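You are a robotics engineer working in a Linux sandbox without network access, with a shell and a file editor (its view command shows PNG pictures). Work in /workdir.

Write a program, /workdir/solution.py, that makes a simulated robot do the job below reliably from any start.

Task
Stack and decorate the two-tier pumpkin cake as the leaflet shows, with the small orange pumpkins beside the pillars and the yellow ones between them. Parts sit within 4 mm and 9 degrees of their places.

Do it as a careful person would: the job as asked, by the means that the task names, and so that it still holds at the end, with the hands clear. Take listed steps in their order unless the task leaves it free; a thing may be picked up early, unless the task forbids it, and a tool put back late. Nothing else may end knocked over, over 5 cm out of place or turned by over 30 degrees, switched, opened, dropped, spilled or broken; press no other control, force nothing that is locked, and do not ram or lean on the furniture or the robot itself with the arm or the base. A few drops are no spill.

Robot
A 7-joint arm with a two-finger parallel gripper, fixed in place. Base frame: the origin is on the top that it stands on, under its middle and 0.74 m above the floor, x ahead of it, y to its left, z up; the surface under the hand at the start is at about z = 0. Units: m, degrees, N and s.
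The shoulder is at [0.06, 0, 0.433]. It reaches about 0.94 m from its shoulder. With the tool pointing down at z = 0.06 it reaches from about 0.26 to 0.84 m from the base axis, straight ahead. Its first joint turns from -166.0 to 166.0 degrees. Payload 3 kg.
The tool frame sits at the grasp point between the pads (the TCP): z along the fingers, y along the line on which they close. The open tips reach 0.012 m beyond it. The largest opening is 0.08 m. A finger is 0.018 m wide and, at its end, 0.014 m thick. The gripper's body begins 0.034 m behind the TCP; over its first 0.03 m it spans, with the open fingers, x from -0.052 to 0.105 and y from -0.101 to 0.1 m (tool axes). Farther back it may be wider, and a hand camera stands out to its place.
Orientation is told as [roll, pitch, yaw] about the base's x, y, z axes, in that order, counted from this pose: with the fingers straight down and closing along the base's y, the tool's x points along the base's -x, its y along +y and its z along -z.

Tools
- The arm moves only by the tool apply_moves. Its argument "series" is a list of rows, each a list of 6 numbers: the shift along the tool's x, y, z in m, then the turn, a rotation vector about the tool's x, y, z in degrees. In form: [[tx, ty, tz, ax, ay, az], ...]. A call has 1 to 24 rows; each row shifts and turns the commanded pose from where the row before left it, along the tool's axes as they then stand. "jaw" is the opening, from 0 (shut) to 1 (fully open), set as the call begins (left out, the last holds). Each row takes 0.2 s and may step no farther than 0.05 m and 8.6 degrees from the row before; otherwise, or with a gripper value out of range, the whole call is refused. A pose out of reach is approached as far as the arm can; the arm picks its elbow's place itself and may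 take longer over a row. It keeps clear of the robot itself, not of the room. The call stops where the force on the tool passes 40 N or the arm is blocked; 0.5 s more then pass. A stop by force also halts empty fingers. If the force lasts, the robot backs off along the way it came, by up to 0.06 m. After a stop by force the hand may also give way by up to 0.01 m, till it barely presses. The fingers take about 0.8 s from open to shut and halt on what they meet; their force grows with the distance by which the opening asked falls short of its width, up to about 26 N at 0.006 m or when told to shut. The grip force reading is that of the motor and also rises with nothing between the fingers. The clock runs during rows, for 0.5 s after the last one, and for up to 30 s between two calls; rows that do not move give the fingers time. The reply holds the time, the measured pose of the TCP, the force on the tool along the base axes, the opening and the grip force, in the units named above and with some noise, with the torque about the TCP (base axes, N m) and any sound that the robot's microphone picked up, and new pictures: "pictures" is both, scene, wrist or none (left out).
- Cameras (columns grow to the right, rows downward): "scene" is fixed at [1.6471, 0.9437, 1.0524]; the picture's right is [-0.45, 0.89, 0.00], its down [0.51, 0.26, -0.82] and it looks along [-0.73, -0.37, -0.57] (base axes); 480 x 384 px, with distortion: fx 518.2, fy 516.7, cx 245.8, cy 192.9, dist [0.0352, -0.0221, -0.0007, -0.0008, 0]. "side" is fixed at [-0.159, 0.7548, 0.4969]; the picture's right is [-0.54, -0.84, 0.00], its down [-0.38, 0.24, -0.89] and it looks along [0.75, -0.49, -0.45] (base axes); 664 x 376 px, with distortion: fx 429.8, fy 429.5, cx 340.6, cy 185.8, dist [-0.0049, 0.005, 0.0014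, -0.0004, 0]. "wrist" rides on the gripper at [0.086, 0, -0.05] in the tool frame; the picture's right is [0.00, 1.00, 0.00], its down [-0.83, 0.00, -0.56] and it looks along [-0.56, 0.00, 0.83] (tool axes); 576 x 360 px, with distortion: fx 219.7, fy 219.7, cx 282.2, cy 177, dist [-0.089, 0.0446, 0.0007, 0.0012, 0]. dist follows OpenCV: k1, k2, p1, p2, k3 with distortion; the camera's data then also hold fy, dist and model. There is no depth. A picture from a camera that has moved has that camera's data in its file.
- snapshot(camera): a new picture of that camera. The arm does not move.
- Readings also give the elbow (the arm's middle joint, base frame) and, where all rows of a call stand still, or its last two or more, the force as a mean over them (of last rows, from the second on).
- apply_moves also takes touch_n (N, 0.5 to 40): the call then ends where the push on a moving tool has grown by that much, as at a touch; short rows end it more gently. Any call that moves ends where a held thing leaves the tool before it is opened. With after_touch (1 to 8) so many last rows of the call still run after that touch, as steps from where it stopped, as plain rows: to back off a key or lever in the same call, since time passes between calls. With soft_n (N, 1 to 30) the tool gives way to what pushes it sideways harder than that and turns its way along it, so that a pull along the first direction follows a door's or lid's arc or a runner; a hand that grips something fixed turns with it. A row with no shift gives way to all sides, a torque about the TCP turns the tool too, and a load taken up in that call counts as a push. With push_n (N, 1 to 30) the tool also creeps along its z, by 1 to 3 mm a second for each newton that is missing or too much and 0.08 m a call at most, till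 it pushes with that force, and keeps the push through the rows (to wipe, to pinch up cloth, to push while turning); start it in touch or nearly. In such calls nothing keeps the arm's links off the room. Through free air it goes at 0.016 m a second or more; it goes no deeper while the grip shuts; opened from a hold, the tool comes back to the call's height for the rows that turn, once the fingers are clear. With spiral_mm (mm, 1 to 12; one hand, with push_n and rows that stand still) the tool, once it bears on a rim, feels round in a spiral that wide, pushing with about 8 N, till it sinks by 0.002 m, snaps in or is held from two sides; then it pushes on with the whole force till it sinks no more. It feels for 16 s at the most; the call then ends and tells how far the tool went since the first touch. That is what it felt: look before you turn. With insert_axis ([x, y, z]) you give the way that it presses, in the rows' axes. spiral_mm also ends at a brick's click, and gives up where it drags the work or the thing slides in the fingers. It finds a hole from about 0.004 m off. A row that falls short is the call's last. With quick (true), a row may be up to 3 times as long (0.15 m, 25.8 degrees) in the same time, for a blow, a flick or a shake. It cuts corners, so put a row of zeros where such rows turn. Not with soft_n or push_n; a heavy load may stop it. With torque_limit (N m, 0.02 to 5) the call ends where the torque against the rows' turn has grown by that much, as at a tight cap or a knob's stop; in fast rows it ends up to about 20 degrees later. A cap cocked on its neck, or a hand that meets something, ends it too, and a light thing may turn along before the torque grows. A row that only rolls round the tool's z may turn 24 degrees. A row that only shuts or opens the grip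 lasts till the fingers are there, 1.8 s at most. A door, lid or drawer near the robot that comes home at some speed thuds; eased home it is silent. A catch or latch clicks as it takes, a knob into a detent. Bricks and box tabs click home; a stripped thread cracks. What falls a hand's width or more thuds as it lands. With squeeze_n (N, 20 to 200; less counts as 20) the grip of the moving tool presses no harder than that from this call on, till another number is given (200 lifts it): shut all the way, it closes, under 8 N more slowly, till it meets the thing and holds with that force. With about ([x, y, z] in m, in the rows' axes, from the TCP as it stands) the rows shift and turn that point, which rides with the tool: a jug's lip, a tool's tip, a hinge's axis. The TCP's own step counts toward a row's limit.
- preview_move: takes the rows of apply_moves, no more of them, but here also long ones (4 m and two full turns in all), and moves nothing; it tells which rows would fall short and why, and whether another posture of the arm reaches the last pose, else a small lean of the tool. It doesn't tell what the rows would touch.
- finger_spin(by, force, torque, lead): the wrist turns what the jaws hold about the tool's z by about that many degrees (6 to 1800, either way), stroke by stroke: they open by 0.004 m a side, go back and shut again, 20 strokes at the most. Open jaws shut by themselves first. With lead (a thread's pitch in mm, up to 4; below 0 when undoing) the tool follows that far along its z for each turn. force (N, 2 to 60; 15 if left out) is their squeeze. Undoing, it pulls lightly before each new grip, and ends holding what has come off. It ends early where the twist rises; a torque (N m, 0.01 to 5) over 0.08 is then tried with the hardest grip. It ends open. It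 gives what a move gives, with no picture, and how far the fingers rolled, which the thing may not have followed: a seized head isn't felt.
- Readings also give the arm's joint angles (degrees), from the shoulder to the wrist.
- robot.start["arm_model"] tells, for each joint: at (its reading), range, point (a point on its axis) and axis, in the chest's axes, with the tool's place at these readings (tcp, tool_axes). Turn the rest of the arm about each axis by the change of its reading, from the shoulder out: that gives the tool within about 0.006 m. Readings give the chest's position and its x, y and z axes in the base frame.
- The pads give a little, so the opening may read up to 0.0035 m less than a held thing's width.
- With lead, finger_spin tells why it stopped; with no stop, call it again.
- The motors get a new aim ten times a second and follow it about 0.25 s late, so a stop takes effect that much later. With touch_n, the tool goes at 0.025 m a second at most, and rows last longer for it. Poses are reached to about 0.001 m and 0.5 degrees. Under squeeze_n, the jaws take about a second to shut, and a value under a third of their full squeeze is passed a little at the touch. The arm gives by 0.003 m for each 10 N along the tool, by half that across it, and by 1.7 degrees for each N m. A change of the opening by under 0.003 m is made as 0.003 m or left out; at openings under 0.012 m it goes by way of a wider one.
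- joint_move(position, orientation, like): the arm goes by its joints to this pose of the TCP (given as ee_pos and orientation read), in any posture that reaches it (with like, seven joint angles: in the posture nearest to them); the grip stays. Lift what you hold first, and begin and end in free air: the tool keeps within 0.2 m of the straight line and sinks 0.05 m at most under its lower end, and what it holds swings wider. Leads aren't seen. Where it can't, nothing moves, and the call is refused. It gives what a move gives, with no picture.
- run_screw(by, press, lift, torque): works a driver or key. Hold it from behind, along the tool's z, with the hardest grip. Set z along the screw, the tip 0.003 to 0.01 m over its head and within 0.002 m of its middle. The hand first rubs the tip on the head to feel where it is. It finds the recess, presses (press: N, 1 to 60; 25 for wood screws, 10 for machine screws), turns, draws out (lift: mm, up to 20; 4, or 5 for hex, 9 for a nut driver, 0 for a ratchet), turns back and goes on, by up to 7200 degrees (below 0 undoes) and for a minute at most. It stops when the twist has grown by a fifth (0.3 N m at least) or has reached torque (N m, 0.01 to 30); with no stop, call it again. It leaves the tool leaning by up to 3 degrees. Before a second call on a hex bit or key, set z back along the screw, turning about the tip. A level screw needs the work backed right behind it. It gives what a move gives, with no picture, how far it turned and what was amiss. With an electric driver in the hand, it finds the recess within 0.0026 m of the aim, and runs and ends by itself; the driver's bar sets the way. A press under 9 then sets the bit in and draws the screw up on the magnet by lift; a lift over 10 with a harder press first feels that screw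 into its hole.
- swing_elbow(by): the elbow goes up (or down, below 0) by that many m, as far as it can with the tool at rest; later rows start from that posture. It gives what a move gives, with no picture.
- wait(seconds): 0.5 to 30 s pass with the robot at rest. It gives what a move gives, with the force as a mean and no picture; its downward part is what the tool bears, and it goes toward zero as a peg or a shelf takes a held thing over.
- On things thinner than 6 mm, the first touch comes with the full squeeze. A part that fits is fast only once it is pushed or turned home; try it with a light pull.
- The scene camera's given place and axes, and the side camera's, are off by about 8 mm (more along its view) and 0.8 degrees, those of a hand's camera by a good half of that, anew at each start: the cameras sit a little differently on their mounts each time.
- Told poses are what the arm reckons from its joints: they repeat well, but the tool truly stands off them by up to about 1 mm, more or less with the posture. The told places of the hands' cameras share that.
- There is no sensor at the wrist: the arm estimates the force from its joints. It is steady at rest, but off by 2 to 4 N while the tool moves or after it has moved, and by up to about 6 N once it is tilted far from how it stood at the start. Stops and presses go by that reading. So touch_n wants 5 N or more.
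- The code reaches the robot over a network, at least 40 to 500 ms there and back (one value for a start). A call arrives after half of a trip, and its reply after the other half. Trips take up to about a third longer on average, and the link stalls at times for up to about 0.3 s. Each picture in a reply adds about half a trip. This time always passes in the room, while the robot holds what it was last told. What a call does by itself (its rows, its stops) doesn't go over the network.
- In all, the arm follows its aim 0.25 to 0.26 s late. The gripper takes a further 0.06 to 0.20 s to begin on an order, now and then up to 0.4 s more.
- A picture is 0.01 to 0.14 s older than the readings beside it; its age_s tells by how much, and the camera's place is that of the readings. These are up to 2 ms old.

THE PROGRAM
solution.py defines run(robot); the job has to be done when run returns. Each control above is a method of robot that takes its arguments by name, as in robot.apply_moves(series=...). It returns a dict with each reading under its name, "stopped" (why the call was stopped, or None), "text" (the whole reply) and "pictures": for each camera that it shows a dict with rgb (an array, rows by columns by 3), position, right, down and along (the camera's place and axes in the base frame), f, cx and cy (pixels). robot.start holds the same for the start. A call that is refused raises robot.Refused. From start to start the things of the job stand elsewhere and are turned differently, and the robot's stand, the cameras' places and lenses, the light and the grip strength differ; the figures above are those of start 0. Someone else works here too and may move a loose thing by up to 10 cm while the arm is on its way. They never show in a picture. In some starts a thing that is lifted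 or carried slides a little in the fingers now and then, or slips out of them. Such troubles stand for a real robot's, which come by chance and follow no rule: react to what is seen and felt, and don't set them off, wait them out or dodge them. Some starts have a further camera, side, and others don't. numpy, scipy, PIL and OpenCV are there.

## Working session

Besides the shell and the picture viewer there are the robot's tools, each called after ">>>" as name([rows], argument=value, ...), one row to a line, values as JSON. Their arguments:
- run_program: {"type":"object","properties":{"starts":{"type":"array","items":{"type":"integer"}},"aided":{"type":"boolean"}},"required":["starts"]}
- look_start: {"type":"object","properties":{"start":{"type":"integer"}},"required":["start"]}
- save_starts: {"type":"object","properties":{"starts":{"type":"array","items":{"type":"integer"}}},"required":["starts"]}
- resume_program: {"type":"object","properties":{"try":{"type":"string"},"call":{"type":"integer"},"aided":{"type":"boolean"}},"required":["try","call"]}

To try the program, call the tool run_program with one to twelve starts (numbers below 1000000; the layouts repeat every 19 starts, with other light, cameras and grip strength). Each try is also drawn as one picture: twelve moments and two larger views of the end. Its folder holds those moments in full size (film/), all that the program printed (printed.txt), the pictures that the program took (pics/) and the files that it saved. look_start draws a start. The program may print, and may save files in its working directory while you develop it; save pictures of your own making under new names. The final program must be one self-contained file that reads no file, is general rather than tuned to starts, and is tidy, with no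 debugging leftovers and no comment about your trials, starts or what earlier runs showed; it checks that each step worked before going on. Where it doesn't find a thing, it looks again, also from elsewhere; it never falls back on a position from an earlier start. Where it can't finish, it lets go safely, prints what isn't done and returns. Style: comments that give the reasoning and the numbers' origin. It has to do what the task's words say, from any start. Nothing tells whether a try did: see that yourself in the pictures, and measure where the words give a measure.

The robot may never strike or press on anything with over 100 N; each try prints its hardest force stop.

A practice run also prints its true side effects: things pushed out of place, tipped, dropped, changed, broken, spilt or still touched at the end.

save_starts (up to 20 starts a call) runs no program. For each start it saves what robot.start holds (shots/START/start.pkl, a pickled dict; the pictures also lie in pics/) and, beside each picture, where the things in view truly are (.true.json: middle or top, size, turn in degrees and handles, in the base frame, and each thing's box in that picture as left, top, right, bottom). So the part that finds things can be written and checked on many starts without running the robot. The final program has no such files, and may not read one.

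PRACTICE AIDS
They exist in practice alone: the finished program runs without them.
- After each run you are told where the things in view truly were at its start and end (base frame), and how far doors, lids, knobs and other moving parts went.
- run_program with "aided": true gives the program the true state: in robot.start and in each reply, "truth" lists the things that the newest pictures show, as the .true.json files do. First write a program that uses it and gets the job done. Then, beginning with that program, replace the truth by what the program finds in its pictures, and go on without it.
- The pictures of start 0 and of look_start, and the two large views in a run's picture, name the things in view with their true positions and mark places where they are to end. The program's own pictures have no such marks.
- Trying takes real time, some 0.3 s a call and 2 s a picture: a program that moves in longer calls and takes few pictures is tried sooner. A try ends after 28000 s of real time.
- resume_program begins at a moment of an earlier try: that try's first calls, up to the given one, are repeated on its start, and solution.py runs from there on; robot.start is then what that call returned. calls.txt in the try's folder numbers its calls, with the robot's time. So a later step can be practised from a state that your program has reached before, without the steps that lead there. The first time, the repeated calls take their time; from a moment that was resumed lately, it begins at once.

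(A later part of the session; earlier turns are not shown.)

```bash
cd /workdir; wc -l src/*.py; cat src/p5_run.py
```

```text
    57 src/p0_kit.py
   214 src/p1_arm.py
   253 src/p2_plan.py
   699 src/p3_see.py
   364 src/p4_job.py
   711 src/p5_run.py
  2298 total


# ----------------------------------------------------------------------------------- the job

class Job:
    ATTEMPTS = 7        # at each step; a fallen part may take four of them

    def __init__(self, robot):
        self.robot, self.arm, self.table = robot, Arm(robot), Table()
        self.planner = Planner(self.arm)
        self.mount, self.calibrated = np.zeros(6), False
        self.held = None        # a Grip or a HeldTier
        self.origin = None      # the Way by which the held thing was taken, up to the last pose passed
        self.lost_at = None     # where a part left the hand, till it has been looked for
        self.doubted = []       # where a part seemed to wait, but didn't
        self.sandwich, self.strength = SANDWICH, 26.0       # the full squeeze; the pillars' grips tell it anew

    # ------------------------------------------------------------------------------ moving

    def load(self):
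        if self.held is None:
            return []
        return [part_balls(self.held) if isinstance(self.held, Grip) else tier_balls(self.held)]

    def check_hold(self):
        """A hard part keeps the jaws apart (the pads give by up to 5 mm); the soft tier is checked by sight."""
        grip, width = self.held, self.arm.width
        if not isinstance(grip, Grip) or -0.006 < width - 2 * grip.kind.radius < 0.003:
            return
        if grip.kind not in (ORANGE, YELLOW) or not 0.001 < width < 0.005:
            self.held, self.lost_at = None, self.arm.p
            raise Trouble(f'the {grip.kind.name} is not in the fingers')
        if not grip.by_stem:        # its body has slid past the pads, which takes 2 cm
            self.held = grip._replace(tip=self.origin.note.tip - 0.02 * grip.axis, by_stem=True)
            raise Trouble(f'the {grip.kind.name} hangs by its stem')

    def follow(self, motion):
        """A stop for a lost thing also comes when it has only slid; then the move goes on."""
        for _ in range(3):
            stopped = motion()
            self.check_hold()
            if not stopped:
                return
            if 'left the tool' not in stopped:
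                break
            if isinstance(self.held, HeldTier) and self.sandwich_force() < 0.3 * SANDWICH_FORCE:
                self.held = None
                raise Trouble('the small tier slipped out of the grip')
        raise Trouble(f'the arm was stopped ({stopped})')

    def go(self, p, R, **options):
        self.follow(lambda: self.arm.move(p, R, **options))

    def plan(self, ways, obstacles, what, least=0.001):
        way = self.planner.best(ways, obstacles, least)
        if way is None:
            raise Trouble(f'there is no free way to {what}')
        return way

    def travel(self, way):
        balls = np.vstack([hand_balls(self.arm.width), *self.load()])
        low = isinstance(self.held, Grip) and self.held.kind not in RODS    # a rod may hang lower than is known
        self.follow(lambda: self.planner.travel(way, self.table.obstacles(), balls, bool(self.held), low))

    def back_off(self):
        """Out from between things after a step has failed; a hand that is high up is clear already."""
        arm = self.arm
        if self.table.obstacles().gap(posed(np.vstack([hand_balls(arm.width), *self.load()]), arm.p, arm.R)) < 0.01:
            arm.move(arm.p + 0.04 * (UP if self.held else way_out(arm.R)), arm.R, step=0.005)

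    # ----------------------------------------------------------------------------- looking

    def past_the_hand(self, picture, hidden=()):
        carried = finger_balls(self.arm.width) + self.load()
        return View(picture, self.mount, [posed(balls, self.arm.p, self.arm.R) for balls in carried] + list(hidden))

    def view(self, hidden=()):
        picture = self.arm.picture()
        self.check_hold()
        return self.past_the_hand(picture, hidden)

    def look_at(self, points, distance, slants, earlier=None, toward=None, hidden=()):
        """Goes where the points are in view, but not to an `earlier` place of the camera."""
        earlier = [] if earlier is None else earlier
        balls = np.vstack([hand_balls(self.arm.width), *self.load()])
        ways = view_ways(points, distance, slants, balls, earlier, toward)
        self.travel(self.plan(ways, self.table.obstacles(), 'look from', least=0.012))
        view = self.view(hidden)
        earlier.append(view.origin)
        return view

    def glance(self):
        """A first idea of the cake and the leaflet from the fixed camera, good to about 2 cm."""
        view = View(self.robot.start['pictures']['scene'])
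        for middle, _, _ in search(view, CAKE_PATTERN, grid([0.3, 0], 0.75, 0.02), 0.02, least=0.7):
            self.table.cake, self.table.leaflet = Disc(middle, 0.0), find_leaflet(view, middle, least=0.55)

    def overview(self):
        """From high up: the cake roughly, the leaflet and the two boards; sweeps the table if need be."""
        table, earlier = self.table, []
        sweep = [0.5 * heading(azimuth) for azimuth in (0, 35, -35, 70, -70)]
        middle = table.cake.middle if table.cake else sweep.pop(0)
        for _ in range(9):
            points = circle(0.25, 0.03)
            if table.leaflet:       # the boards lie left and right of the cake, as the leaflet faces it
                points = points * [0.8, 1.5, 1] @ turned('z', table.leaflet.yaw).T
            view = self.look_at(middle + points, 0.46, (5, 15, -10), earlier)
            found = search(view, CAKE_FROM_ABOVE, grid(middle, 0.3, 0.015), 0.015, least=0.6)
            if found:
                middle = found[0][0]
                table.leaflet = (find_leaflet(view, middle, table.leaflet) or find_leaflet(view, middle)
                                 or table.leaflet)
                table.patches = blue_patches(view, middle)
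                if table.leaflet and len(table.patches) == 2:
                    table.cake = Disc(middle, table.cake.yaw if table.cake else 0.0)
                    return view
            elif sweep:
                middle = sweep.pop(0)
        raise Trouble('the cake, the leaflet and the two boards were not all found')

    def calibrate(self):
        """The hand's camera is up to 1 cm off its told place; the cake's holes, seen from four sides, tell how."""
        table, views, cakes = self.table, [], []
        for turn, slant in ((-70, 28), (70, 28), (0, 38), (0, -10), (-35, 10), (35, 10)):
            view = self.look_at(table.cake.middle + circle(0.09, CAKE_TOP), 0.21, (slant,),
                                toward=azimuth_of(table.cake.middle) + turn)
            cake = find_cake(view, table.cake.middle, 0.04, table.filled)
            if cake:
                views, cakes = views + [view], cakes + [cake]
            if len(views) == 4:
                mount, cake, misfit = calibrate(views, cakes, table.filled)
                if misfit < 1.2:
                    self.mount, self.calibrated, table.cake = mount, True, cake
                    return
                break
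        raise Trouble("the cake's holes were not seen in the same places from four sides")

    def locate_cake(self):
        """By its marks; once the small tier covers those, by the topmost hole."""
        table, earlier = self.table, []
        for _ in range(3):
            top = table.stacked[-1][1] if table.stacked else CAKE_TOP
            view = self.look_at(table.cake.middle + circle(0.09, top), 0.23, (5, 18), earlier)
            if table.stacked:
                radius = PICK_HOLE if len(table.stacked) == 1 else STICK_HOLE
                hole = find_hole(view, at_height(table.cake.middle, top), radius, 0.025)
                cake = None if hole is None else table.cake._replace(middle=at_height(hole, 0))
            else:
                cake = find_cake(view, table.cake.middle, 0.12, table.filled)
            if cake:
                table.cake = cake
                return
        raise Trouble('the cake is not where it was')

    def missing(self):
        """The kinds of which fewer are known than the cake still needs."""
        needed = [place.kind for place in PLACES + TOPPINGS if place not in self.table.filled]
        known = [kind for kind, _ in self.table.waiting] + ([self.held.kind] if isinstance(self.held, Grip) else [])
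        return [kind for kind in set(needed) if known.count(kind) < needed.count(kind)]

    def look_at_boards(self):
        """Finds the parts and the small tier; looks from other sides while something is missing."""
        table, earlier = self.table, []
        table.waiting, table.tier = [], None
        # What stands on the cake must not be taken for a part on a board behind it.
        cake = [np.c_[np.vstack([circle(r, z) for z in (0, top)]) + [x, y, 0], np.zeros(24)]
                for x, y, r, _, top in table.drums()]
        for patch in table.patches * 4:
            points = np.vstack([patch[::3], patch[::7] + 0.09 * UP])
            view = self.look_at(points, 0.3, (15, 5, -15, 28), earlier, hidden=cake)
            poses = on_blue(view, grid(patch.mean(axis=0), 0.2, 0.003))
            for shape, count in ((PILLAR, 3), (LARGE, 1), (ORANGE, 6), (STICK, 1)):
                for kind, spot in find_parts(view, shape, poses, count):
                    if all(apart(spot, other) > 0.03 for _, other in table.waiting):
                        table.waiting.append((kind, spot))
            if table.tier is None and not table.stacked:
                table.tier = find_tier(view, patch.mean(axis=0), 0.15)
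                if table.tier is not None:
                    table.board = find_board(view, table.tier) or table.board
            if not self.missing() and (table.stacked or table.tier is not None and table.board):
                return

    def survey(self):
        view = self.overview()
        if self.calibrated:
            self.locate_cake()
        else:
            self.calibrate()
            view.remount(self.mount)
            self.table.leaflet = find_leaflet(view, self.table.cake.middle, self.table.leaflet) or self.table.leaflet
        self.look_at_boards()

    # ------------------------------------------------------------------- the upright parts

    def pick(self, kind):
        table, arm = self.table, self.arm
        least = -0.002 if kind is STICK else 0.001      # under the robot's plate a finger may have to brush it
        options = [(self.planner.best(pick_ways(kind, spot), table.obstacles(skip=spot), least), spot)
                   for other, spot in table.waiting if other is kind]
        way, spot = min(options, key=lambda option: option[0].cost if option[0] else np.inf)
        if way is None:
            self.doubt(spot, f'there is no free way to the {kind.name}')
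        arm.jaws(kind.opening)
        self.travel(way)
        # Measured again from the very posture that takes it, so that the arm's own errors cancel.
        view, holders = self.view(), [spot] + [p for _, p in table.holders if apart(p, spot) < 0.03]
        found = next(filter(None, (find_in_holder(view, kind, holder) for holder in holders)), None)
        if found is None:
            self.doubt(spot, f'the {kind.name} is not where it was')
        place, axis = found
        table.waiting = [entry for entry in table.waiting if entry[1] is not spot]
        table.holders.append((kind, place))
        if axis is UP:
            way = way._replace(poses=[(p + place - spot, R) for p, R in way.poses])
        else:
            way = self.plan(pick_ways(kind, place, axis), table.obstacles(skip=place), f'the leaning {kind.name}')
            self.travel(way)
        self.take(way)

    def doubt(self, spot, why):
        """What is taken for a waiting part a second time, and again isn't one, may be a fallen one."""
        self.table.waiting = [entry for entry in self.table.waiting if entry[1] is not spot]
        if any(apart(spot, other) < 0.02 for other in self.doubted):
            self.lost_at = spot
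        self.doubted.append(spot)
        raise Trouble(why)

    def take(self, way, fallen=False):
        """Beside a fallen part the fingers feel their way, and may meet the ground a little early."""
        arm, kind, (grasp, R) = self.arm, way.note.kind, way.poses[2]
        self.go(*way.poses[1])
        if fallen:
            arm.move(grasp, R, step=0.003, touch_n=10)
            if np.linalg.norm(grasp - arm.p) > 0.005:
                raise Trouble(f'the fingers did not get down beside the {kind.name}')
            way = way._replace(note=way.note._replace(tip=way.note.tip + R.T @ (grasp - arm.p)))
            for opening in np.linspace(way.note.opening, 2 * kind.radius + 0.003, 3)[1:]:
                arm.jaws(opening)       # a finger that arrives at full speed flings it away
        else:
            self.go(grasp, R, step=0.008)
        # The full squeeze cracks cinnamon, and would shoot a slipping pumpkin out like a pip.
        arm.jaws(0.0, squeeze_n=200 if kind is PILLAR else 20)
        self.held, self.origin = way.note, way
        self.check_hold()
        if kind is PILLAR:
            self.strength = arm.squeeze
        self.go(*way.poses[3], step=0.006)
        self.go(*way.poses[4])

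    def fallen_candidates(self, kind, spots):
        """What looks like that part and is not a known thing: (middle, yaw, the height that it lies on).

        The gold card's shaded rim looks just like the stick, so that is left out too.
        """
        table, earlier = self.table, []
        for spot in spots:
            try:
                view = self.look_at(at_height(spot, 0) + circle(0.18, 0), 0.36, (5, 15, 28), earlier)
            except Trouble:
                continue
            grounds = [(spot, 0.22, BOARD_TOP / 2), (table.cake.middle, CAKE_RADIUS, CAKE_TOP)]
            rim = (*table.cake.middle[:2], GOLD_RADIUS + 0.01, 0, 0.02)
            things = table.obstacles(floor=0.0, more=[rim] * (kind is STICK))
            for middle, reach, ground in grounds + [(table.cake.middle, TIER_RADIUS, TIER_TOP)] * bool(table.stacked):
                found = find_lying(view, kind, middle, reach, ground)
                for p, yaw in sorted(found, key=lambda pose: apart(pose[0], spot)):
                    if apart(p, middle) < reach and things.gap(sight_balls(p, view.origin, 0.0)) > -0.002:
                        yield p, yaw, ground

    def inspect(self, kind, middle, yaw, ground):
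        """A candidate from three sides; returns its pose, or None if it isn't that part, and the views."""
        earlier, sides = [], (yaw if kind in RODS else azimuth_of(middle)) + np.array([-90, 90, 0])
        views = [self.look_at(middle + circle(0.06, 0), 0.19, (32, 22, 12), earlier, side) for side in sides]
        sightings = [(view, *found) for view in views for found in find_lying(view, kind, middle, 0.02, ground)[:1]]
< truncated lines 282-422 >
...     table, arm, kind = self.table, self.arm, place.kind
        aim = hole - R @ self.held.tip
        self.go(aim + 0.02 * UP, R, step=0.01)
        self.follow(lambda: arm.align(aim + 0.008 * UP, R, self.held.tip))
        tries = aim + NEAR_MISSES @ turned('z', azimuth_of(np.cross(R[:, 1], UP))).T
        over = next((p for p in [aim, *tries] if self.enters(p, R)), None)      # twice at the aim: a reading may stray
        if over is None:
            raise Trouble(f'the {kind.name} did not go into its hole')
        depth = sinking(self.held, over, R, table.top(table.hole(place)))
        arm.move(over - depth * UP, R, step=0.0012, touch_n=6)
        self.check_hold()
        # From 2 cm deep on it is guided, and slips on when let go; a slide in the grip makes the depth less sure.
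        if over[2] - arm.p[2] < min(depth / 2, 0.02 + self.slide()):
            self.go(over + 0.008 * UP, R, step=0.005)
            raise Trouble(f'the {kind.name} stuck in its hole')

    def set_in(self, place):
        """Returns whether the part is then seen in its place."""
        table, arm, kind = self.table, self.arm, place.kind
        hole, R = self.come_over(place)
        try:
            self.lower_in(place, hole, R)
        except Trouble:
            if self.held and not self.held.by_stem:     # else it slipped right over its hole, and may have gone in
                raise
        self.held = self.lost_at = None
        arm.jaws(kind.opening - 0.004 * (kind is not STICK))
        table.filled.add(place)
        if not place.ring:
            table.stacked.append((kind.radius, seated_top(kind, hole[2])))
        self.go(arm.aim[0] - 0.03 * R[:, 2], R, step=0.01)
        self.go(arm.aim[0] + 0.03 * UP, R)
        return stands_in(self.view(), kind, hole)

    def confirm(self, place):
        """Looks from elsewhere. A hole counts as taken, and is kept clear of, till it is seen empty."""
        table, kind, earlier = self.table, place.kind, []
        hole = table.hole(place)
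        for _ in range(3):
            view = self.look_at(hole + circle(0.04, 0.02), 0.2, (30, 40), earlier)
            if stands_in(view, kind, hole):
                return
            if find_hole(view, hole, HOLES[kind], 0.002) is not None:
                table.filled.remove(place)
                del table.stacked[len(table.stacked) - (not place.ring):]
                self.lost_at = hole
                break
        raise Trouble(f'the {kind.name} does not stand in its hole')

    def add_part(self, place):
        if place in self.table.filled:
            return self.confirm(place)
        if self.held is None and place.kind in self.missing():
            self.check_holders(place.kind)
        if self.held is None and self.lost_at is None and any(kind is place.kind for kind, _ in self.table.waiting):
            self.pick(place.kind)
        elif self.held is None:
            self.pick_up(place)
        if not self.set_in(place):
            self.confirm(place)

    # ---------------------------------------------------------------------- the small tier

    def measure_tier(self):
        """The tier and its board in one picture, so that the one is known well against the other."""
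        table, earlier = self.table, []
        for _ in range(3):
            points = table.board.middle + board_edges(0.01, 3)[0] @ turned('z', table.board.yaw).T
            view = self.look_at(points, 0.3, (10, 0, 25), earlier)
            tier, board = find_tier(view, table.board.middle, 0.03), find_board(view, table.board.middle)
            if tier is not None and board:
                table.tier, table.board = tier, board
                return
        raise Trouble('the small tier is not on its pedestal')

    def overhang_tier(self, azimuth):
        table, short = self.table, 0.0
        for pushes in range(5):
            goal = table.board.middle + OVERHANG * heading(azimuth)
            if apart(table.tier, goal) < 0.002:
                return
            # Leaning fingers meet the rounded edge late; a second push makes up for what the first fell short by.
            ahead = unit(at_height(goal - table.tier, 0))
            way = self.plan(push_ways(table.tier, goal + short * ahead), table.obstacles(), 'the small tier')
            self.arm.jaws(PUSH_OPENING)
            self.travel(way)
            self.follow(lambda: self.arm.align(*way.poses[1]))
            self.go(*way.poses[2], step=0.002)
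            for pose in way.poses[3:]:
                self.go(*pose)
            self.arm.jaws(FULL_OPENING)
            self.measure_tier()
            short = 0.0 if pushes % 2 else np.clip((goal - table.tier) @ ahead, 0, 0.004)
        raise Trouble('the small tier did not slide to the edge of its pedestal')

    def sight_held_tier(self):
        """Measures the tier in the grip; returns a view of what lies beyond it."""
        arm, picture = self.arm, self.arm.picture()
        view = View(picture, self.mount, [posed(balls, arm.p, arm.R) for balls in finger_balls(arm.width)])
        for droop, out in ((0, 0), (8, 0.002), (0, 0.008), (14, 0.006)):     # it turns about the lower pad's tip
            turn, pivot = turned('x', droop), np.array([0, self.held.middle[1], 0.012])
            middle = pivot + turn @ (self.held.middle + [0, 0, out] - pivot)
            fit = fit_tier(view, arm.p + arm.R @ middle, arm.R @ turn @ self.held.axis, squashed=0.13)
            if fit:
                self.held = self.held._replace(middle=arm.R.T @ (fit[0] - arm.p), axis=arm.R.T @ fit[1])
                return self.past_the_hand(picture)
        raise Trouble('the small tier is not seen in the grip')

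    def scoop_tier(self):
        """Brings the lower finger under the plate; returns the journey, its first poses and the jaws' order."""
        table, arm = self.table, self.arm
        arm.jaws(FULL_OPENING, squeeze_n=200)
        self.measure_tier()
        # The hand's model is generous at its lower end, which has to come within a hair of the table.
        obstacles = table.obstacles(skip=table.board.middle, floor=-0.01)
        way = self.plan(tier_ways(table.board, table.cake), obstacles, 'the small tier', least=0.0005)
        azimuth = way.note.azimuth
        self.overhang_tier(azimuth)
        # The jaws jerk on by several mm if something soft leaves them short of their order.
        order = arm.order_rounded_down(self.sandwich - JAW_GIVE * SANDWICH_FORCE / self.strength)
        self.travel(way)
        self.follow(lambda: arm.align(*scoop_poses(table.board.middle, azimuth)[1]))
        fit = fit_tier(self.view(), at_height(table.tier, PEDESTAL_TOP), UP, (SANDWICH - self.sandwich) / TIER_HEIGHT)
        if fit is None:
            raise Trouble('the small tier is not where it was')
        # Sideways the hand lines up with the tier; ahead it is the pedestal that limits it.
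        overhang = (table.tier - table.board.middle) @ heading(azimuth)
        poses = scoop_poses(fit[0] - overhang * heading(azimuth), azimuth)
        for pose in poses[2:5]:
            self.go(*pose, step=0.004)
        for pose in poses[5:len(SCOOP) + 1]:
            self.go(*pose, step=0.002, turn=1.0)
        return way.note, poses, order

    def sandwich_force(self):
        """A single reading is off by up to 0.7 N."""
        self.arm.wait(1.5)
        forces = []
        for _ in range(6):
            self.arm.stay()
            forces.append(self.arm.squeeze)
        return np.mean(forces)

    def take_tier(self):
        """The grip is tried in small lifts, while the tier's far edge would still come down on the pedestal."""
        journey, poses, order = self.scoop_tier()
        self.arm.jaws(order)
        self.held, self.origin = WELL_HELD._replace(offset=journey.offset), Way(0.0, poses[:len(SCOOP) + 1], None)
        self.table.tier = None
        force = self.sandwich_force()
        firm = force > 0.7 * SANDWICH_FORCE
        for pose in poses[len(SCOOP) + 1:]:
            if not firm:
                self.sandwich -= max(0.001, round((SANDWICH_FORCE - force) / SPONGE_STIFFNESS, 3))
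                raise Trouble('the small tier sits loosely in the grip')
            self.origin.poses.append(pose)
            self.go(*pose, step=0.003 if pose is not poses[-1] else 0.01, turn=1.5)
            self.sight_held_tier()
            # Farther out than 45 mm the pad is on the cake's rounded edge, and it works its way out.
            firm = self.held.middle[2] < 0.045 and self.held.axis[1] > np.cos(np.radians(4.5))
        return journey

    def return_tier(self):
        """Back onto the pedestal, and out the way that the hand came."""
        arm, poses = self.arm, self.origin.poses
        if apart(arm.p, poses[-1][0]) > 0.02:
            self.carry_tier(poses[-1], max(arm.p[2], poses[-1][0][2]))
        for pose in poses[:len(SCOOP) - 1:-1]:
            arm.move(*pose, step=0.004, turn=1.5)
        self.held = None
        arm.jaws(TIER_HEIGHT + 0.001)
        back = 0.0035 * unit(at_height(-arm.R[:, 2], 0))    # else the opening finger may land on the pedestal's rim
        self.go(arm.aim[0] + back, arm.aim[1])
        arm.jaws(FULL_OPENING)
        for p, R in poses[len(SCOOP) - 1::-1]:
            self.go(p + back, R, step=0.005, turn=1.5)

    def carry_tier(self, pose, height):
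        """In slow rows: a joint move jolts enough to work it loose."""
        for p, R in carry_poses((self.arm.p, self.arm.R), pose, height) + [pose]:
            if self.planner.posture(p, R, self.arm.q) is None:
                raise Trouble('there is no free way for the small tier')
            self.go(p, R, step=0.005, turn=1.7)

    def seat_tier(self, journey):
        """Returns whether the tier is then seen in its place."""
        table, arm = self.table, self.arm
        self.carry_tier(stack_poses(self.held, table.cake, journey.pillar)[0], journey.height)
        # The tier and the pillars' mouths in one picture: the camera's errors are the same for both.
        mouths = sight_marks(self.sight_held_tier(), table.cake, table.filled)
        if len(mouths) < 2:
            raise Trouble('the pillars are not where they were')
        shift = at_height(np.mean([p - table.hole(place) for place, p in mouths.items()], axis=0), 0)
        cake = table.cake._replace(middle=table.cake.middle + shift)
        poses = stack_poses(self.held, cake, journey.pillar)
        self.follow(lambda: arm.align(*poses[1]))
        for pose in poses[2:len(LOWER)]:
            self.go(*pose, step=0.002)
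        self.held = None
        arm.jaws(FULL_OPENING)
        table.stacked.append((TIER_RADIUS, TIER_TOP))
        for pose in poses[len(LOWER):-2]:
            self.go(*pose, step=0.003, turn=1.5)
        self.go(*poses[-2], step=0.01)
        view = self.view()
        self.go(*poses[-1])
        return sits_on_pillars(view, cake)

    def stack_tier(self):
        table, earlier = self.table, []
        if not table.stacked:
            self.locate_cake()
            if self.seat_tier(self.take_tier()):
                return
        points = table.cake.middle + circle(TIER_RADIUS, PILLAR_TOP + TIER_HEIGHT / 2)
        if not any(sits_on_pillars(self.look_at(points, 0.2, (55, 45), earlier), table.cake) for _ in range(3)):
            raise Trouble('the small tier does not sit on its pillars')

    # ---------------------------------------------------------------------------- the whole

    def return_poses(self):
        """The poses by which the held part was taken, for its tip as it now sits in the grip."""
        return [(p - R @ (self.held.tip - self.origin.note.tip), R) for p, R in self.origin.poses]

    def lower_back(self):
        """Feels for the held part's holder, or for the board; returns the shift at which it got down, or None."""
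        above = Way(0.0, self.return_poses()[-1:], self.origin.balls[-1:])
        self.travel(self.plan([above], self.table.obstacles(), 'put it down', least=-0.01))
        if self.held.kind in RODS:      # its tip shows better against the board than against the icing
            self.sight_held_part()
        (grasp, R), (lifted, _) = self.return_poses()[2:4]
        for shift in NEAR_MISSES:
            self.go(lifted + shift, R, step=0.006)
            self.arm.move(grasp + shift, R, step=0.002, touch_n=10)
            if self.arm.p[2] < grasp[2] + 0.006:
                return shift
        return None

    def put_back(self):
        """Takes the held part back to its holder; one that had fallen is laid down so that it can be taken better."""
        arm, shift = self.arm, NEAR_MISSES[0]
        if np.linalg.norm(arm.p - self.return_poses()[2][0]) > 0.008:       # else it has hardly left its place
            shift = self.lower_back()
        if shift is None:       # let go on its holder's rim, it would topple off the table
            self.go(*self.return_poses()[-1])
            self.origin = self.laying_way() or self.origin
            shift = self.lower_back()
        poses, planned = self.return_poses(), self.origin.note
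        self.held, self.lost_at = None, None if (arm.R @ planned.axis)[2] > 0.97 else arm.p
        arm.jaws(planned.opening)
        for p, R in poses[1::-1]:
            self.go(p + (0 if shift is None else shift), R, step=0.005)

    def get_clear(self, empty_handed):
        if isinstance(self.held, HeldTier):
            self.return_tier()
        if self.held and self.held.by_stem:
            self.put_back()
        self.back_off()
        if self.held and empty_handed:
            self.put_back()

    def attempt(self, step, *arguments):
        """After a trouble everything is looked at anew, as things may have been moved; a lost part is sought first."""
        for failures in range(self.ATTEMPTS):
            try:
                if failures:
                    self.get_clear(empty_handed=failures % 2 == 0)
                if (failures or not self.table.patches) and self.lost_at is None:
                    self.survey()
                return step(*arguments)
            except Exception as trouble:    # also a refused call, or a picture that upsets a fit
                last = trouble
        raise Trouble(last)

    def give_up(self, trouble):
        try:
            self.get_clear(empty_handed=True)
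        except Exception as further:
            print(f'Could not put the held thing back: {further}.')
        left = [place.kind.name for place in PLACES + TOPPINGS if place not in self.table.filled]
        print(f'Stopped: {trouble}. Not done:', ', '.join(left + ['small tier'] * (not self.table.stacked)))

    def run(self):
        self.glance()
        try:
            for place in PLACES:
                self.attempt(self.add_part, place)
            self.attempt(self.stack_tier)
            for place in TOPPINGS:
                self.attempt(self.add_part, place)
        except Trouble as trouble:
            self.give_up(trouble)


def run(robot):
    Job(robot).run()
```

```bash
cd /workdir; sed -n 270,425p src/p5_run.py
```

```text
    def inspect(self, kind, middle, yaw, ground):
        """A candidate from three sides; returns its pose, or None if it isn't that part, and the views."""
        earlier, sides = [], (yaw if kind in RODS else azimuth_of(middle)) + np.array([-90, 90, 0])
        views = [self.look_at(middle + circle(0.06, 0), 0.19, (32, 22, 12), earlier, side) for side in sides]
        sightings = [(view, *found) for view in views for found in find_lying(view, kind, middle, 0.02, ground)[:1]]
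        return fit_lying(kind, *zip(*sightings)) if len(sightings) > 1 else None, views

    def find_fallen(self, kind):
        """Looks where it was lost, then twice over the table."""
        spots = [self.table.cake.middle] + [patch.mean(axis=0) for patch in self.table.patches]
        spots, self.lost_at, tried = [self.lost_at] * (self.lost_at is not None) + 2 * spots, None, []
        for middle, yaw, ground in self.fallen_candidates(kind, spots):
            if sum(apart(middle, other) < 0.02 for other in tried) < 2:
                tried.append(middle)
                with contextlib.suppress(Trouble):      # a candidate out of reach is no reason to stop looking
                    fit, views = self.inspect(kind, middle, yaw, ground)
                    if fit and self.table.has_room(kind, fit.tip + (kind.grip - kind.foot) * fit.axis):
                        return fit, views
        raise Trouble(f'no {kind.name} was found')

    def pick_up(self, place):
        """Takes a part that has fallen. If it can't be set in as it is then held, it is laid down for a better grip."""
        table, kind = self.table, place.kind
        (tip, axis, _), views = self.find_fallen(kind)
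        if tilt_of(axis) < 25:
            raise Trouble(f'the {kind.name} stands in a holder')
        # The fingers may have to go down to the table, so the boards count, and nearby their very edges.
        middle = at_height(tip + (kind.grip - kind.foot) * axis, 0)
        near = grid(middle, 0.06, 0.006) + BOARD_TOP * UP
        blue = np.any([view.read('blue', view.pixels(near)) > 0.5 for view in views], axis=0)
        flat = [table.card()] + [(*p[:2], 0.0045, 0, BOARD_TOP) for p in near[blue]]
        flat += [(*p[:2], 0.02, 0, BOARD_TOP) for p in np.vstack(table.patches) if 0.07 < apart(p, middle) < 0.14]
        things = table.obstacles(floor=0.0, more=flat)
        way = self.plan(fallen_ways(kind, tip, axis), things, f'the fallen {kind.name}', least=0.0)
        self.arm.jaws(way.note.opening)
        self.travel(way)
        self.take(way, fallen=True)
        self.origin = self.laying_way() or self.origin
        if self.setting_way(place) is None:
            self.put_back()
            raise Trouble(f'the {kind.name} could not be taken the right way round')

    def laying_way(self):
        """To the roomiest spot from which the held part can be taken well, else to any."""
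        things = self.table.obstacles(floor=0.0)
        pairs = sorted(laying_ways(self.held, self.table.patches, self.arm.p),
                       key=lambda pair: -min(map(things.gap_along, pair)))
        for ways in pairs + [pair[:1] for pair in pairs]:
            if all(self.planner.best([way], things) for way in ways[::-1]):
                return ways[0]
        return None

    def check_holders(self, kind):
        """A part that slips on the way up may drop straight back into its holder."""
        table = self.table
        for spot in [p for other, p in table.holders[::-1] if other is kind]:
            if self.lost_at is not None and apart(self.lost_at, spot) > 0.03:
                continue
            way = self.planner.best(pick_ways(kind, spot), table.obstacles(skip=spot), -0.002)
            if way and all(apart(spot, other) > 0.02 for _, other in table.waiting):
                self.arm.jaws(kind.opening)
                self.travel(way)
                if find_in_holder(self.view(), kind, spot):
                    table.waiting.append((kind, spot))
                    self.lost_at = None
                    return

    def sight_held_part(self):
        """Measures the part in the grip, where it may have slid or turned; returns a view of what lies beyond it."""
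        arm, picture = self.arm, self.arm.picture()
        self.check_hold()
        view, (kind, tip, axis, *_) = View(picture, self.mount), self.origin.note
        if kind in RODS and abs(axis @ unit(CAMERA)) > 0.8:     # seen end on, it shows neither a slide nor a turn
            return self.past_the_hand(picture)
        fit = fit_held(view, kind, arm.p, arm.R, tip, axis)
        if fit:
            # The lean is measured to 2.5 degrees only, and a pillar that is set by that much binds in its hole.
            seen = arm.R.T @ fit.axis
            known = max(self.held.axis, axis, key=seen.dot)
            axis = known if known @ seen > np.cos(np.radians(4)) else seen
            self.held = self.held._replace(tip=arm.R.T @ (fit.tip - arm.p), axis=axis)
        return self.past_the_hand(picture)

    def sight_hole(self, view, place):
        """The hole as this picture has it; one that doesn't show is inferred from the nearest marks."""
        table = self.table
        hole = table.hole(place)
        if unit(view.origin - hole)[2] < 0.5:       # at so flat a look, a mm of height counts as two ahead
            return None
        if not place.ring:
            return find_hole(view, hole, HOLES[place.kind], 0.005)
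        marks = sight_marks(view, table.cake, table.filled)
        if place in marks or not marks:
            return marks.get(place)
        return hole + np.average([at_height(p - table.hole(other), 0) for other, p in marks.items()], axis=0,
                                 weights=[(apart(p, hole) + 0.02) ** -2 for p in marks.values()])

    def setting_way(self, place):
        table, hole = self.table, self.table.hole(place)
        return self.planner.best(set_ways(self.held, hole, table.top(hole)), table.obstacles(sink=hole[2]))

    def come_over(self, place):
        """Brings the held part to its hole; returns the hole and the tool's axes.

        Part and hole are measured in one picture, so that the camera's errors are the same for both.
        """
        table, confirmed = self.table, False
        for _ in range(4):
            expected, planned, way = table.hole(place), self.held, self.setting_way(place)
            if way is None:
                raise Trouble('there is no free way to the hole')
            self.travel(way)
            hole = self.sight_hole(self.sight_held_part(), place)
            if self.held.axis is not planned.axis:
                continue        # the hand has to lean otherwise, and needs room for that
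            if hole is not None or confirmed:
                return expected if hole is None else hole, upright(self.held, way.note)
            self.locate_cake()
            confirmed = apart(table.hole(place), expected) < 0.003
        raise Trouble('the hole was not found')

    def slide(self):
        return np.linalg.norm(self.held.tip - self.origin.note.tip)

    def enters(self, over, R):
        """Sinks the tip 8 mm, feeling at rest after each step, as the force is unsteady on the move.

        A tip beside the hole meets up to 4 N for each mm, which shows within three steps and before
        the 7 N that dent; the reading's drift and the friction in the hole build up more slowly.
        After a slide the tip's height is off by up to a fifth of it, so the steps begin that much higher.
        """
        arm, start = self.arm, 0.002 + min(0.005, self.slide() / 5)
        self.go(over + start * UP, R, step=0.004, rest=2)
        forces, sag = [arm.force[2]], arm.p[2] - over[2] - start
        for depth in (*np.arange(0.0009 - start, 0.0035, 0.0009), 0.0045, 0.006, 0.008):
            self.go(over - depth * UP, R, rest=2)
            forces.append(arm.force[2])
            pressing = forces[-1] - forces[-4:][0] > 3.2 or forces[-1] - forces[0] > 4
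            if pressing or arm.p[2] - (over[2] - depth) - sag > 0.0015:
                self.go(over + (start + 0.003) * UP, R)
                return False
        return True

    def lower_in(self, place, hole, R):
        """A touch stops the arm 0.25 s late, so the rows are short: a part that binds would dent the cake."""
        table, arm, kind = self.table, self.arm, place.kind
        aim = hole - R @ self.held.tip
        self.go(aim + 0.02 * UP, R, step=0.01)
        self.follow(lambda: arm.align(aim + 0.008 * UP, R, self.held.tip))
        tries = aim + NEAR_MISSES @ turned('z', azimuth_of(np.cross(R[:, 1], UP))).T
        over = next((p for p in [aim, *tries] if self.enters(p, R)), None)      # twice at the aim: a reading may stray
        if over is None:
            raise Trouble(f'the {kind.name} did not go into its hole')
        depth = sinking(self.held, over, R, table.top(table.hole(place)))
        arm.move(over - depth * UP, R, step=0.0012, touch_n=6)
        self.check_hold()
```

```bash
cd /workdir; cat src/p4_job.py
```

```text
# ------------------------------------------------------------------- ways of doing each thing

CAMERA = np.array([0.087, 0.0, -0.05])                                      # in the tool's axes
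CAMERA_AXES = np.array([[0, 1, 0], [-0.83, 0, -0.56], [-0.56, 0, 0.83]]).T  # right, down, along
GAZE = 23       # from the fingers to the middle of the picture's part above them

# A held part's lower end and its axis, in the tool's axes, and the opening that it was taken with.
Grip = namedtuple('Grip', 'kind tip axis opening by_stem', defaults=(False,))


def part_balls(grip):
    kind = grip.kind
    if kind in RODS:
        stations = [(h, kind.radius) for h in np.linspace(kind.radius, kind.top - kind.foot - kind.radius, 12)]
    else:
        stations = [(0.002, 0.002), (0.01, 0.002), ((kind.holder + kind.top) / 2 - kind.foot, kind.radius)]
    return np.array([[*(grip.tip + h * grip.axis), r] for h, r in stations])


def finger_balls(opening):
    """Each finger with its mount, a little enlarged: what has to be left out of a picture."""
    finger = np.vstack([FINGER, [[x, y, -0.046, 0.003] for x in (-0.009, 0.009) for y in (0.014, 0.03)]])
    finger = finger + [0, opening / 2, 0, 0.0015]
    return [finger, finger * [1, -1, 1, 1]]


def sight_balls(target, camera=CAMERA, first=0.02):
    """Points on the line from `target` to the camera, which must not be hidden."""
    way = camera - target
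    lengths = np.arange(first, np.linalg.norm(way), 0.01)
    return np.c_[target + lengths[:, None] * unit(way), np.zeros(len(lengths))]


def way_out(R):
    """Straight up; backward along the fingers where they lie nearly level under something."""
    return UP if R[2, 2] < -0.8 else -R[:, 2]


class Table:
    """Where the things are, as last seen."""

    def __init__(self):
        self.cake = self.leaflet = None
        self.board = None       # the tier board: its pedestal, and the azimuth of the pillars' end
        self.tier = None        # the small tier's middle while it stands on the pedestal
        self.patches = []       # the two blue boards, as points
        self.waiting = []       # (kind, place) of the parts in their holders
        self.holders = []       # (kind, place) of the emptied holders
        self.filled = set()     # the PLACES that are done
        self.stacked = []       # (radius, top) of the small tier and of what stands on it

    def hole(self, place):
        if place.ring:
            return self.cake.hole(place)
        return at_height(self.cake.middle, self.stacked[(LARGE, STICK).index(place.kind)][1])

    def drums(self):
        """The cake so far."""
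        drums = [(*self.cake.middle[:2], CAKE_RADIUS, 0, CAKE_TOP)]
        drums += [(*self.hole(p)[:2], p.kind.radius, 0, seated_top(p.kind, CAKE_TOP)) for p in self.filled if p.ring]
        if self.stacked:
            drums.append((*self.cake.middle[:2], PLATE_RADIUS, 0, PILLAR_TOP + PLATE_THICKNESS))
        return drums + [(*self.cake.middle[:2], radius, 0, top) for radius, top in self.stacked]

    def card(self):
        return (*self.cake.middle[:2], GOLD_RADIUS, 0, GOLD_TOP)

    def top(self, hole):
        """What that hole is in."""
        return Obstacles([drum for drum in self.drums() if drum[4] == hole[2]])

    def has_room(self, kind, middle):
        """Whether such a part can lie there, and not half in the table, the gold card or a known thing."""
        return self.obstacles(floor=0.0, more=[self.card()]).gap(np.array([[*middle, kind.radius / 2]])) > 0

    def obstacles(self, skip=None, sink=None, floor=BOARD_TOP, more=()):
        """`skip`: a spot whose things are left out. `sink`: the height of a top that a part goes into."""
        drums = [*more] + [(*p[:2], kind.radius, 0, kind.top) for kind, p in self.waiting]
        drums += [(*p[:2], 0.012 if kind is PILLAR else 0.009, 0, kind.holder) for kind, p in self.holders]
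        if self.board:
            drums.append((*self.board.middle[:2], PEDESTAL_RADIUS, 0, PEDESTAL_TOP))
        if self.tier is not None:
            drums += [(*self.tier[:2], PLATE_RADIUS, 0, PEDESTAL_TOP + PLATE_THICKNESS),
                      (*self.tier[:2], TIER_RADIUS, 0, PEDESTAL_TOP + TIER_HEIGHT)]
        drums = [d for d in drums if skip is None or apart(d, skip) > 0.02]
        if self.cake:
            drums += [(*d[:4], d[4] - 0.03 * (d[4] == sink)) for d in self.drums()]
        if not self.leaflet:
            return Obstacles(drums, floor=LEAFLET_TOP)
        foot, level = self.leaflet.middle, turned('z', self.leaflet.yaw)
        axes, half = level @ turned('y', LEAFLET_LEAN), np.array([0.03, *LEAFLET_SIZE / 2])
        room = [(foot + level @ [behind + 1, 0, z + 1], level, np.ones(3)) for behind, z in (SHELF, WALL)]
        return Obstacles(drums, [(foot + axes @ (half * [1, 0, 1]), axes, half)], floor, room)


def view_ways(points, distance, slants, balls, earlier=(), toward=None):
    """Poses that show the points above the fingers, looking at one of the `slants` from straight down.

    Those from nearer or farther away are for where the hand has no room.
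    """
    for (rank, slant), yaw, farther in itertools.product(enumerate(slants), range(0, 360, 15), (0, 0.3, -0.3, 0.6)):
        R = leaning(yaw, slant - GAZE)
        camera = points.mean(axis=0) - distance * (1 + farther) * leaning(yaw, slant)[:, 2]
        right, down, ahead = ((points - camera) @ R @ CAMERA_AXES).T
        outside = (np.abs(right) > 1.15 * ahead) | (down < -0.75 * ahead) | (down > 0.27 * ahead)
        again = sum(np.linalg.norm(camera - c) < 0.3 * distance for c in earlier)
        astray = 0.0 if toward is None else abs(wrap(yaw - toward)) / 60
        cost = 3 * outside.mean() + 0.1 * rank + again + astray + 12 * abs(farther)
        yield Way(cost, [(camera - R @ CAMERA, R)], [balls])


def taking(grip, grasp, R, rise, cost, sight=(), leave=0.05):
    """Look from 6 cm back, slide in along the fingers, lift by `rise`, and go on by `leave`."""
    spread, holding = hand_balls(grip.opening), np.vstack([hand_balls(2 * grip.kind.radius), part_balls(grip)])
    lifted = grasp + rise * UP
    poses = [grasp - 0.06 * R[:, 2], grasp - 0.025 * R[:, 2], grasp, lifted, lifted + leave * way_out(R)]
    arriving = np.vstack([spread, spread - [0, 0, 0.012, 0]])       # else a holder fits between two poses
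    return Way(cost, [(p, R) for p in poses], [np.vstack([spread, *sight]), spread, arriving, holding, holding], grip)


def pick_ways(kind, spot, axis=UP):
    """Out of its holder, in which it stands along `axis`."""
    foot, tilt = at_height(spot, kind.foot), Rotation.align_vectors([axis], [UP])[0].as_matrix()
    for (rank, lean), yaw in itertools.product(enumerate(kind.leans), range(0, 360, 15 if kind is not STICK else 6)):
        R = tilt @ leaning(yaw, lean)
        grasp = foot + (kind.grip - kind.foot) * axis - kind.short * R[:, 2]
        grip = Grip(kind, R.T @ (foot - grasp), R.T @ axis, kind.opening)
        sight = sight_balls(R.T @ (foot + (kind.top - kind.foot) * axis - grasp) + [0, 0, 0.06])
        leave = 0.05 if kind in RODS else 0.016     # a pumpkin is kept low, in case it slips
        yield taking(grip, grasp, R, kind.holder - kind.foot + 0.002, 0.1 * rank, sight, leave)


def lean_of(axis):
    """The hand's lean at which a part with that axis (tool axes) stands upright."""
    return np.degrees(np.arctan2(-axis[0], -axis[2]))


LAYING_LEANS = (-45, 25)    # beyond these the camera, or the box opposite it, meets the ground before the fingers


def awkwardness(grip):
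    """The cost of holding a fallen part that way.

    At the cake the hand can lean by 60 degrees and list by 10. Held otherwise, a pumpkin has to be
    laid down again, if possible on its pick, as only from there it can be taken well.
    """
    lean = lean_of(grip.axis)
    if grip.kind in RODS or abs(lean) < 61 and abs(grip.axis[1]) < 0.18:
        return abs(lean + 15) / 30 + 4 * (abs(lean) > 85)        # a level hand seldom finds room at the cake
    tilt = tilt_of(leaning(0, np.clip(lean, *LAYING_LEANS)) @ grip.axis)
    return 5 + np.clip((tilt - ON_PICK) / 8, 0, 3) + 3 * grip.axis[1] ** 2


def fallen_holds(kind, tip, axis):
    """(point to take it at, its tip and axis once it is held, the hand's azimuth, the width to span, cost).

    At best the jaws close across its axis. Where there is no room for that, a pumpkin is taken
    askew, and a rod nearer to its middle, where the closing pads (18 mm wide) also turn it into line.
    """
    length, reach = kind.top - kind.foot, kind.grip - kind.foot
    if kind not in RODS:
        for skew in range(-80, 81, 10):
            yield tip + reach * axis, tip, axis, azimuth_of(axis) + skew, 2 * kind.radius, abs(skew) / 40
        return
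    for (tip, axis), lower, skew in itertools.product(
            [(tip, axis), (tip + length * axis, -axis)], length * np.array([0, 0.18, 0.36]), range(-45, 46, 15)):
        point, aligned = tip + (reach - lower) * axis, turned('z', skew) @ axis
        width = 2 * kind.radius / np.cos(np.radians(skew)) + 0.018 * np.tan(np.radians(abs(skew)))
        cost = lower / 0.01 + abs(skew) / 5
        yield point, point - (reach - lower) * aligned, aligned, azimuth_of(aligned), width, cost


def fallen_ways(kind, tip, axis):
    """The tips pass its middle by 2 mm at least. In line with a rod, the lower corners of leaning tips will do."""
    for (point, held_tip, held_axis, yaw, width, cost), turn, lean, spare in itertools.product(
            fallen_holds(kind, tip, axis), (0, 180), range(-42, 43, 6), (0.016, 0.01, 0.006)):
        R, in_line = leaning(yaw + turn, lean), kind in RODS and abs(held_axis @ axis) > 0.99
        shortest = 0.01 + 0.009 * abs(np.tan(np.radians(lean))) * in_line
        for short in [*np.arange(0, shortest - 0.0005, 0.003), shortest]:
            grasp = point - short * R[:, 2]
            grip = Grip(kind, R.T @ (held_tip - grasp), R.T @ held_axis, width + spare)
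            if (part_balls(grip) @ [0, 0, 1, -1]).min() > -0.033:       # clear of the gripper's body
                yield taking(grip, grasp, R, 0.02, cost + awkwardness(grip) + short / 0.004 - spare / 0.006)


def laying_ways(grip, patches, found_at):
    """Pairs of ways: to lay the held part elsewhere on a board, and to take it from its top end again."""
    kind, spots = grip.kind, np.vstack(patches)
    inside = [p for p in spots if (np.linalg.norm(spots - p, axis=1) < 0.05).sum() > 14 and apart(p, found_at) > 0.04]
    part, hand = part_balls(grip), hand_balls(grip.opening)

    def depth(balls, lean):
        return (balls[:, 3] - balls[:, :3] @ leaning(0, lean)[2]).max()

    def upset(lean, resting):
        """Degrees off a resting tilt, and mm that it drops as the hand meets the board first."""
        drop = max(0.0, depth(hand, lean) - depth(part, lean))
        off = abs(tilt_of(leaning(0, lean) @ grip.axis) - resting)
        return max(off, 3 * off - 30) + 2000 * drop + abs(lean) / 5 + 50 * (resting == ON_STEM)

    choices = itertools.product(range(*LAYING_LEANS), (ON_FLANK,) if kind in RODS else (ON_PICK, ON_STEM))
    lean, resting = min(choices, key=lambda choice: upset(*choice))
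    for spot, yaw in itertools.product(inside, range(0, 360, 20)):
        R = leaning(yaw, lean)
        grasp = at_height(spot, BOARD_TOP + 0.002 + max(depth(part, lean), depth(hand, lean)))
        lying = at_height(grasp + R @ (grip.tip + (kind.grip - kind.foot) * grip.axis), BOARD_TOP + kind.radius + 0.006)
        again = leaning(azimuth_of(R @ grip.axis), -36 if resting == ON_STEM else -18)
        yield (taking(grip, grasp, R, 0.01, 0.0),
               Way(0.0, [(lying - back * again[:, 2], again) for back in (0.06, 0)], [hand] * 2))


def upright(grip, yaw):
    """The tool's axes with which the held part stands upright."""
    R = leaning(yaw, lean_of(grip.axis))
    return Rotation.align_vectors([UP], [R @ grip.axis])[0].as_matrix() @ R


# A hole catches a tip from 2 mm off; a ring of tries that far apart covers 4 mm.
NEAR_MISSES = np.array([np.zeros(3)] + [0.0025 * heading(angle) for angle in (0, 180, 60, 240, 120, 300)])


def sinking(grip, over, R, top):
    """How deep the part is pushed in from the pose `over`. The fit is loose, so it settles the rest by itself.

    The hand stays 2.5 mm off the drum `top`, and the part 3.5 mm off the bottom of its hole.
    """
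    return min(grip.kind.sunk - 0.0035, top.gap(posed(hand_balls(grip.kind.opening), over, R)) - 0.0025)


def set_ways(grip, hole, top):
    """Look from a little way out, come over the hole, sink the part by half at least, open."""
    kind = grip.kind
    holding, spread = np.vstack([hand_balls(2 * kind.radius), part_balls(grip)]), hand_balls(kind.opening - 0.004)
    for yaw in range(0, 360, 10):
        R = upright(grip, yaw)
        over = hole - R @ grip.tip
        depth = sinking(grip, over, R, top)
        look = over + 0.008 * UP + (0.03 * UP if kind is PILLAR else -0.05 * R[:, 2])   # the part mustn't hide the hole
        poses = [look, over + 0.008 * UP, over - depth * UP]
        balls = [np.vstack([holding, sight_balls(R.T @ (hole - look))]), holding, spread]
        if depth > kind.sunk / 2:
            yield Way(1 - depth / kind.sunk, [(p, R) for p in poses], balls, yaw)


# The small tier is wider than the jaws open and its plate is too thin to carry it in a pinch, so it
# is taken as a sandwich: one finger under the plate, the other on the icing. The hand is 0.2 m tall
# this way round and can only get under the plate pitched by 29 degrees; the lower finger then tips
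# the tier on its pedestal. Each stage is (distance of the lower pad's heel from the pedestal's axis,
# its height, the hand's pitch). The tip stops 3 mm short of the pedestal, and the last stage is such
# that the tier lies parallel to the fingers when the upper pad arrives, else that pad levers it out.
HEEL = np.array([0.0, -FULL_OPENING / 2, -0.005])
SCOOP = [(0.097, 0.066, 36), (0.077, 0.0505, 34), (0.065, 0.0495, 31), (0.056, 0.0495, 29),
         (0.050, 0.0515, 27.5), (0.0495, 0.058, 22), (0.047, 0.060, 19.5)]
LIFT = [(0.006, 18), (0.012, 17), (0.03, 14), (0.13, 14)]       # (rise, pitch) with the tier in the grip
# The upper pad only gets wholly onto the icing if the tier overhangs toward the hand. Its pegs
# stand 11 mm off the pedestal, so this much is free.
OVERHANG = 0.008
# The cake pushes back with 0.6 N for each mm under 53 mm and dents from 7 N on; with less than
# 2.5 N the tier's weight levers it out of the grip. This width gives 3 to 4 N.
SANDWICH, SANDWICH_FORCE, SPONGE_STIFFNESS = 0.0475, 3.2, 600.0
JAW_GIVE = 0.006        # how far the jaws stay short of their order at the full squeeze

# The tier in that grip, in the tool's axes: the middle of its underside and its axis, and the
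# hand's azimuth from a peg.
HeldTier = namedtuple('HeldTier', 'middle axis offset')
WELL_HELD = HeldTier(np.array([0.0, -TIER_HEIGHT / 2, 0.041]), np.array([0.0, 1.0, 0.0]), 60.0)


def tier_balls(held):
    """The plate's rim, the circle of the pegs' tips and the cake."""
    forward = unit(np.cross([1, 0, 0], held.axis))
    rim = circle(1, 0, 24) @ [np.cross(held.axis, forward), forward, held.axis]
    return np.vstack([np.c_[held.middle + radius * rim + rise * held.axis, np.full(len(rim), ball)]
                      for radius, rise, ball in ((0.064, 0.002, 0.004), (0.042, -0.006, 0.006), (0.03, 0.034, 0.018))])


def heel_pose(middle, azimuth, reach, height, pitch):
    """The pose of the open hand whose lower pad's heel is `reach` from the axis through `middle`."""
    R = sideways(azimuth, pitch)
    return at_height(middle + reach * heading(azimuth), height) - R @ HEEL, R


def scoop_poses(middle, azimuth):
    """From above, under the plate, and up again."""
    poses = [heel_pose(middle, azimuth, *stage) for stage in SCOOP]
    lifted = [(poses[-1][0] + rise * UP, sideways(azimuth, pitch)) for rise, pitch in LIFT]
    return [(poses[0][0] + 0.1 * UP, poses[0][1])] + poses + lifted


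PUSH_OPENING = 0.016


def push_ways(middle, goal):
    """Two finger tips, a little apart so that it doesn't turn, slide the tier by its upper edge.

    The hand leans over the tier, as its far side is out of the upright hand's reach. Where the
    wrist is at its end, the hand may stand askew by less than the angle of friction (19 degrees).
    """
    ahead = unit(at_height(goal - middle, 0))
    for lean, flip, skew in itertools.product((12, 20, 24, 28, 34), (0, 1), (0, 8, -8, 16, -16)):
        facing = azimuth_of(ahead) + skew
        R = leaning(facing + 180 * flip, (2 * flip - 1) * lean)
        flank = 0.0083 * np.sign(R[2, 0]) * R[:, 0]     # half a finger's width, less what the gap swallows
        end = at_height(goal - TIER_RADIUS * heading(facing), PEDESTAL_TOP + TIER_HEIGHT) + flank
        behind = end - (apart(goal, middle) + 0.009) * ahead
        poses = [behind + 0.05 * UP, behind, end, end - 0.008 * ahead, behind + 0.05 * UP]
        yield Way(lean / 40 + abs(skew) / 20, [(p, R) for p in poses], [HAND] * len(poses))


# The tier comes down tilted, far peg first, as the hand has to pitch by this much to pass the pumpkins.
SEATING_PITCH = 19.5
# (rise, shift toward the hand) of that peg's root over its pillar's mouth; it comes down on its own slant.
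LOWER = [(0.06, 0.0), (0.016, -0.004), (0.009, -0.003), (0.003, -0.001)]
# Opened, the lower finger lets the near pegs down into their pillars. Its heel follows the plate's
# arc, so as not to drag it: (shift outward, height, pitch). Then it leaves between plate and pumpkin.
SINK = [(0.001, 0.143, 23.5), (0.0015, 0.136, 27.5), (0.002, 0.129, 30.5), (0.003, 0.1235, 33)]
LEAVE = [(0.06, 0.1235, 27), (0.085, 0.1245, 22), (0.12, 0.137, 22), (0.15, 0.2, 22)]


def stack_poses(held, cake, pillar):
    """`pillar`: the azimuth of the one that takes the far peg."""
    far = wrap(held.offset - 180, 120) + 180
    toward = np.array([np.sin(np.radians(far)), 0, -np.cos(np.radians(far))])
    peg = held.middle + PILLAR_RING * unit(toward - (toward @ held.axis) * held.axis)
    R, out = sideways(pillar + far, SEATING_PITCH), heading(pillar + far)
    seated = at_height(cake.middle + PILLAR_RING * heading(pillar), PILLAR_TOP) - R @ peg
    poses = [(seated + rise * UP + shift * out, R) for rise, shift in LOWER]
    heel = poses[-1][0] + R @ HEEL
    axis = heel - (heel - cake.middle) @ out * out
    return (poses + [heel_pose(heel, pillar + far, *stage) for stage in SINK]
            + [heel_pose(axis, pillar + far, *stage) for stage in LEAVE])


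def carry_poses(first, last, height):
    """Stops between two poses, close enough for straight moves to keep the tier level."""
    start = azimuth_of(-first[1][:, 2])
    turn = wrap(azimuth_of(-last[1][:, 2]) - start)
    return [(at_height(first[0] + share * (last[0] - first[0]), height), sideways(start + share * turn, LIFT[-1][1]))
            for share in np.linspace(0, 1, int(abs(turn) / 25) + 3)]


Journey = namedtuple('Journey', 'azimuth offset pillar height')


def tier_ways(board, cake):
    """The whole journey at once, as the wrist must not flip on it.

    The pegs can't be seen; they lie 60 and 180 degrees from the board's long axis. Midway between
    two of them the tier tips straight; from nearer to one it tends to roll off sideways.
    """
    spread, holding = hand_balls(FULL_OPENING), np.vstack([hand_balls(SANDWICH), tier_balls(WELL_HELD)])
    upper = HAND[HAND[:, 1] > -0.05]    # at the pillars, the lower end passes the cake alike from all sides
    for side, off in itertools.product((0, 120, 240), (0, -3, 3, -6, 6, -9, 9, -12, 12, -16, 16, -20, 20)):
        azimuth, held = board.yaw + side + off, WELL_HELD._replace(offset=60 + off)
        scooping = scoop_poses(board.middle, azimuth)
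        for pillar, height in itertools.product(cake.yaw + np.array([0, 120, 240]), (0.24, 0.3)):
            seating = stack_poses(held, cake, pillar)
            carry = carry_poses(scooping[-1], seating[0], height)
            balls = ([spread] * (1 + len(SCOOP)) + [holding] * (len(LIFT) + len(carry) + 1)
                     + [upper] * (len(seating) - 1))
            journey = Journey(azimuth, held.offset, pillar, height)
            yield Way(abs(off) / 5 + height, scooping + carry + seating, balls, journey)
```

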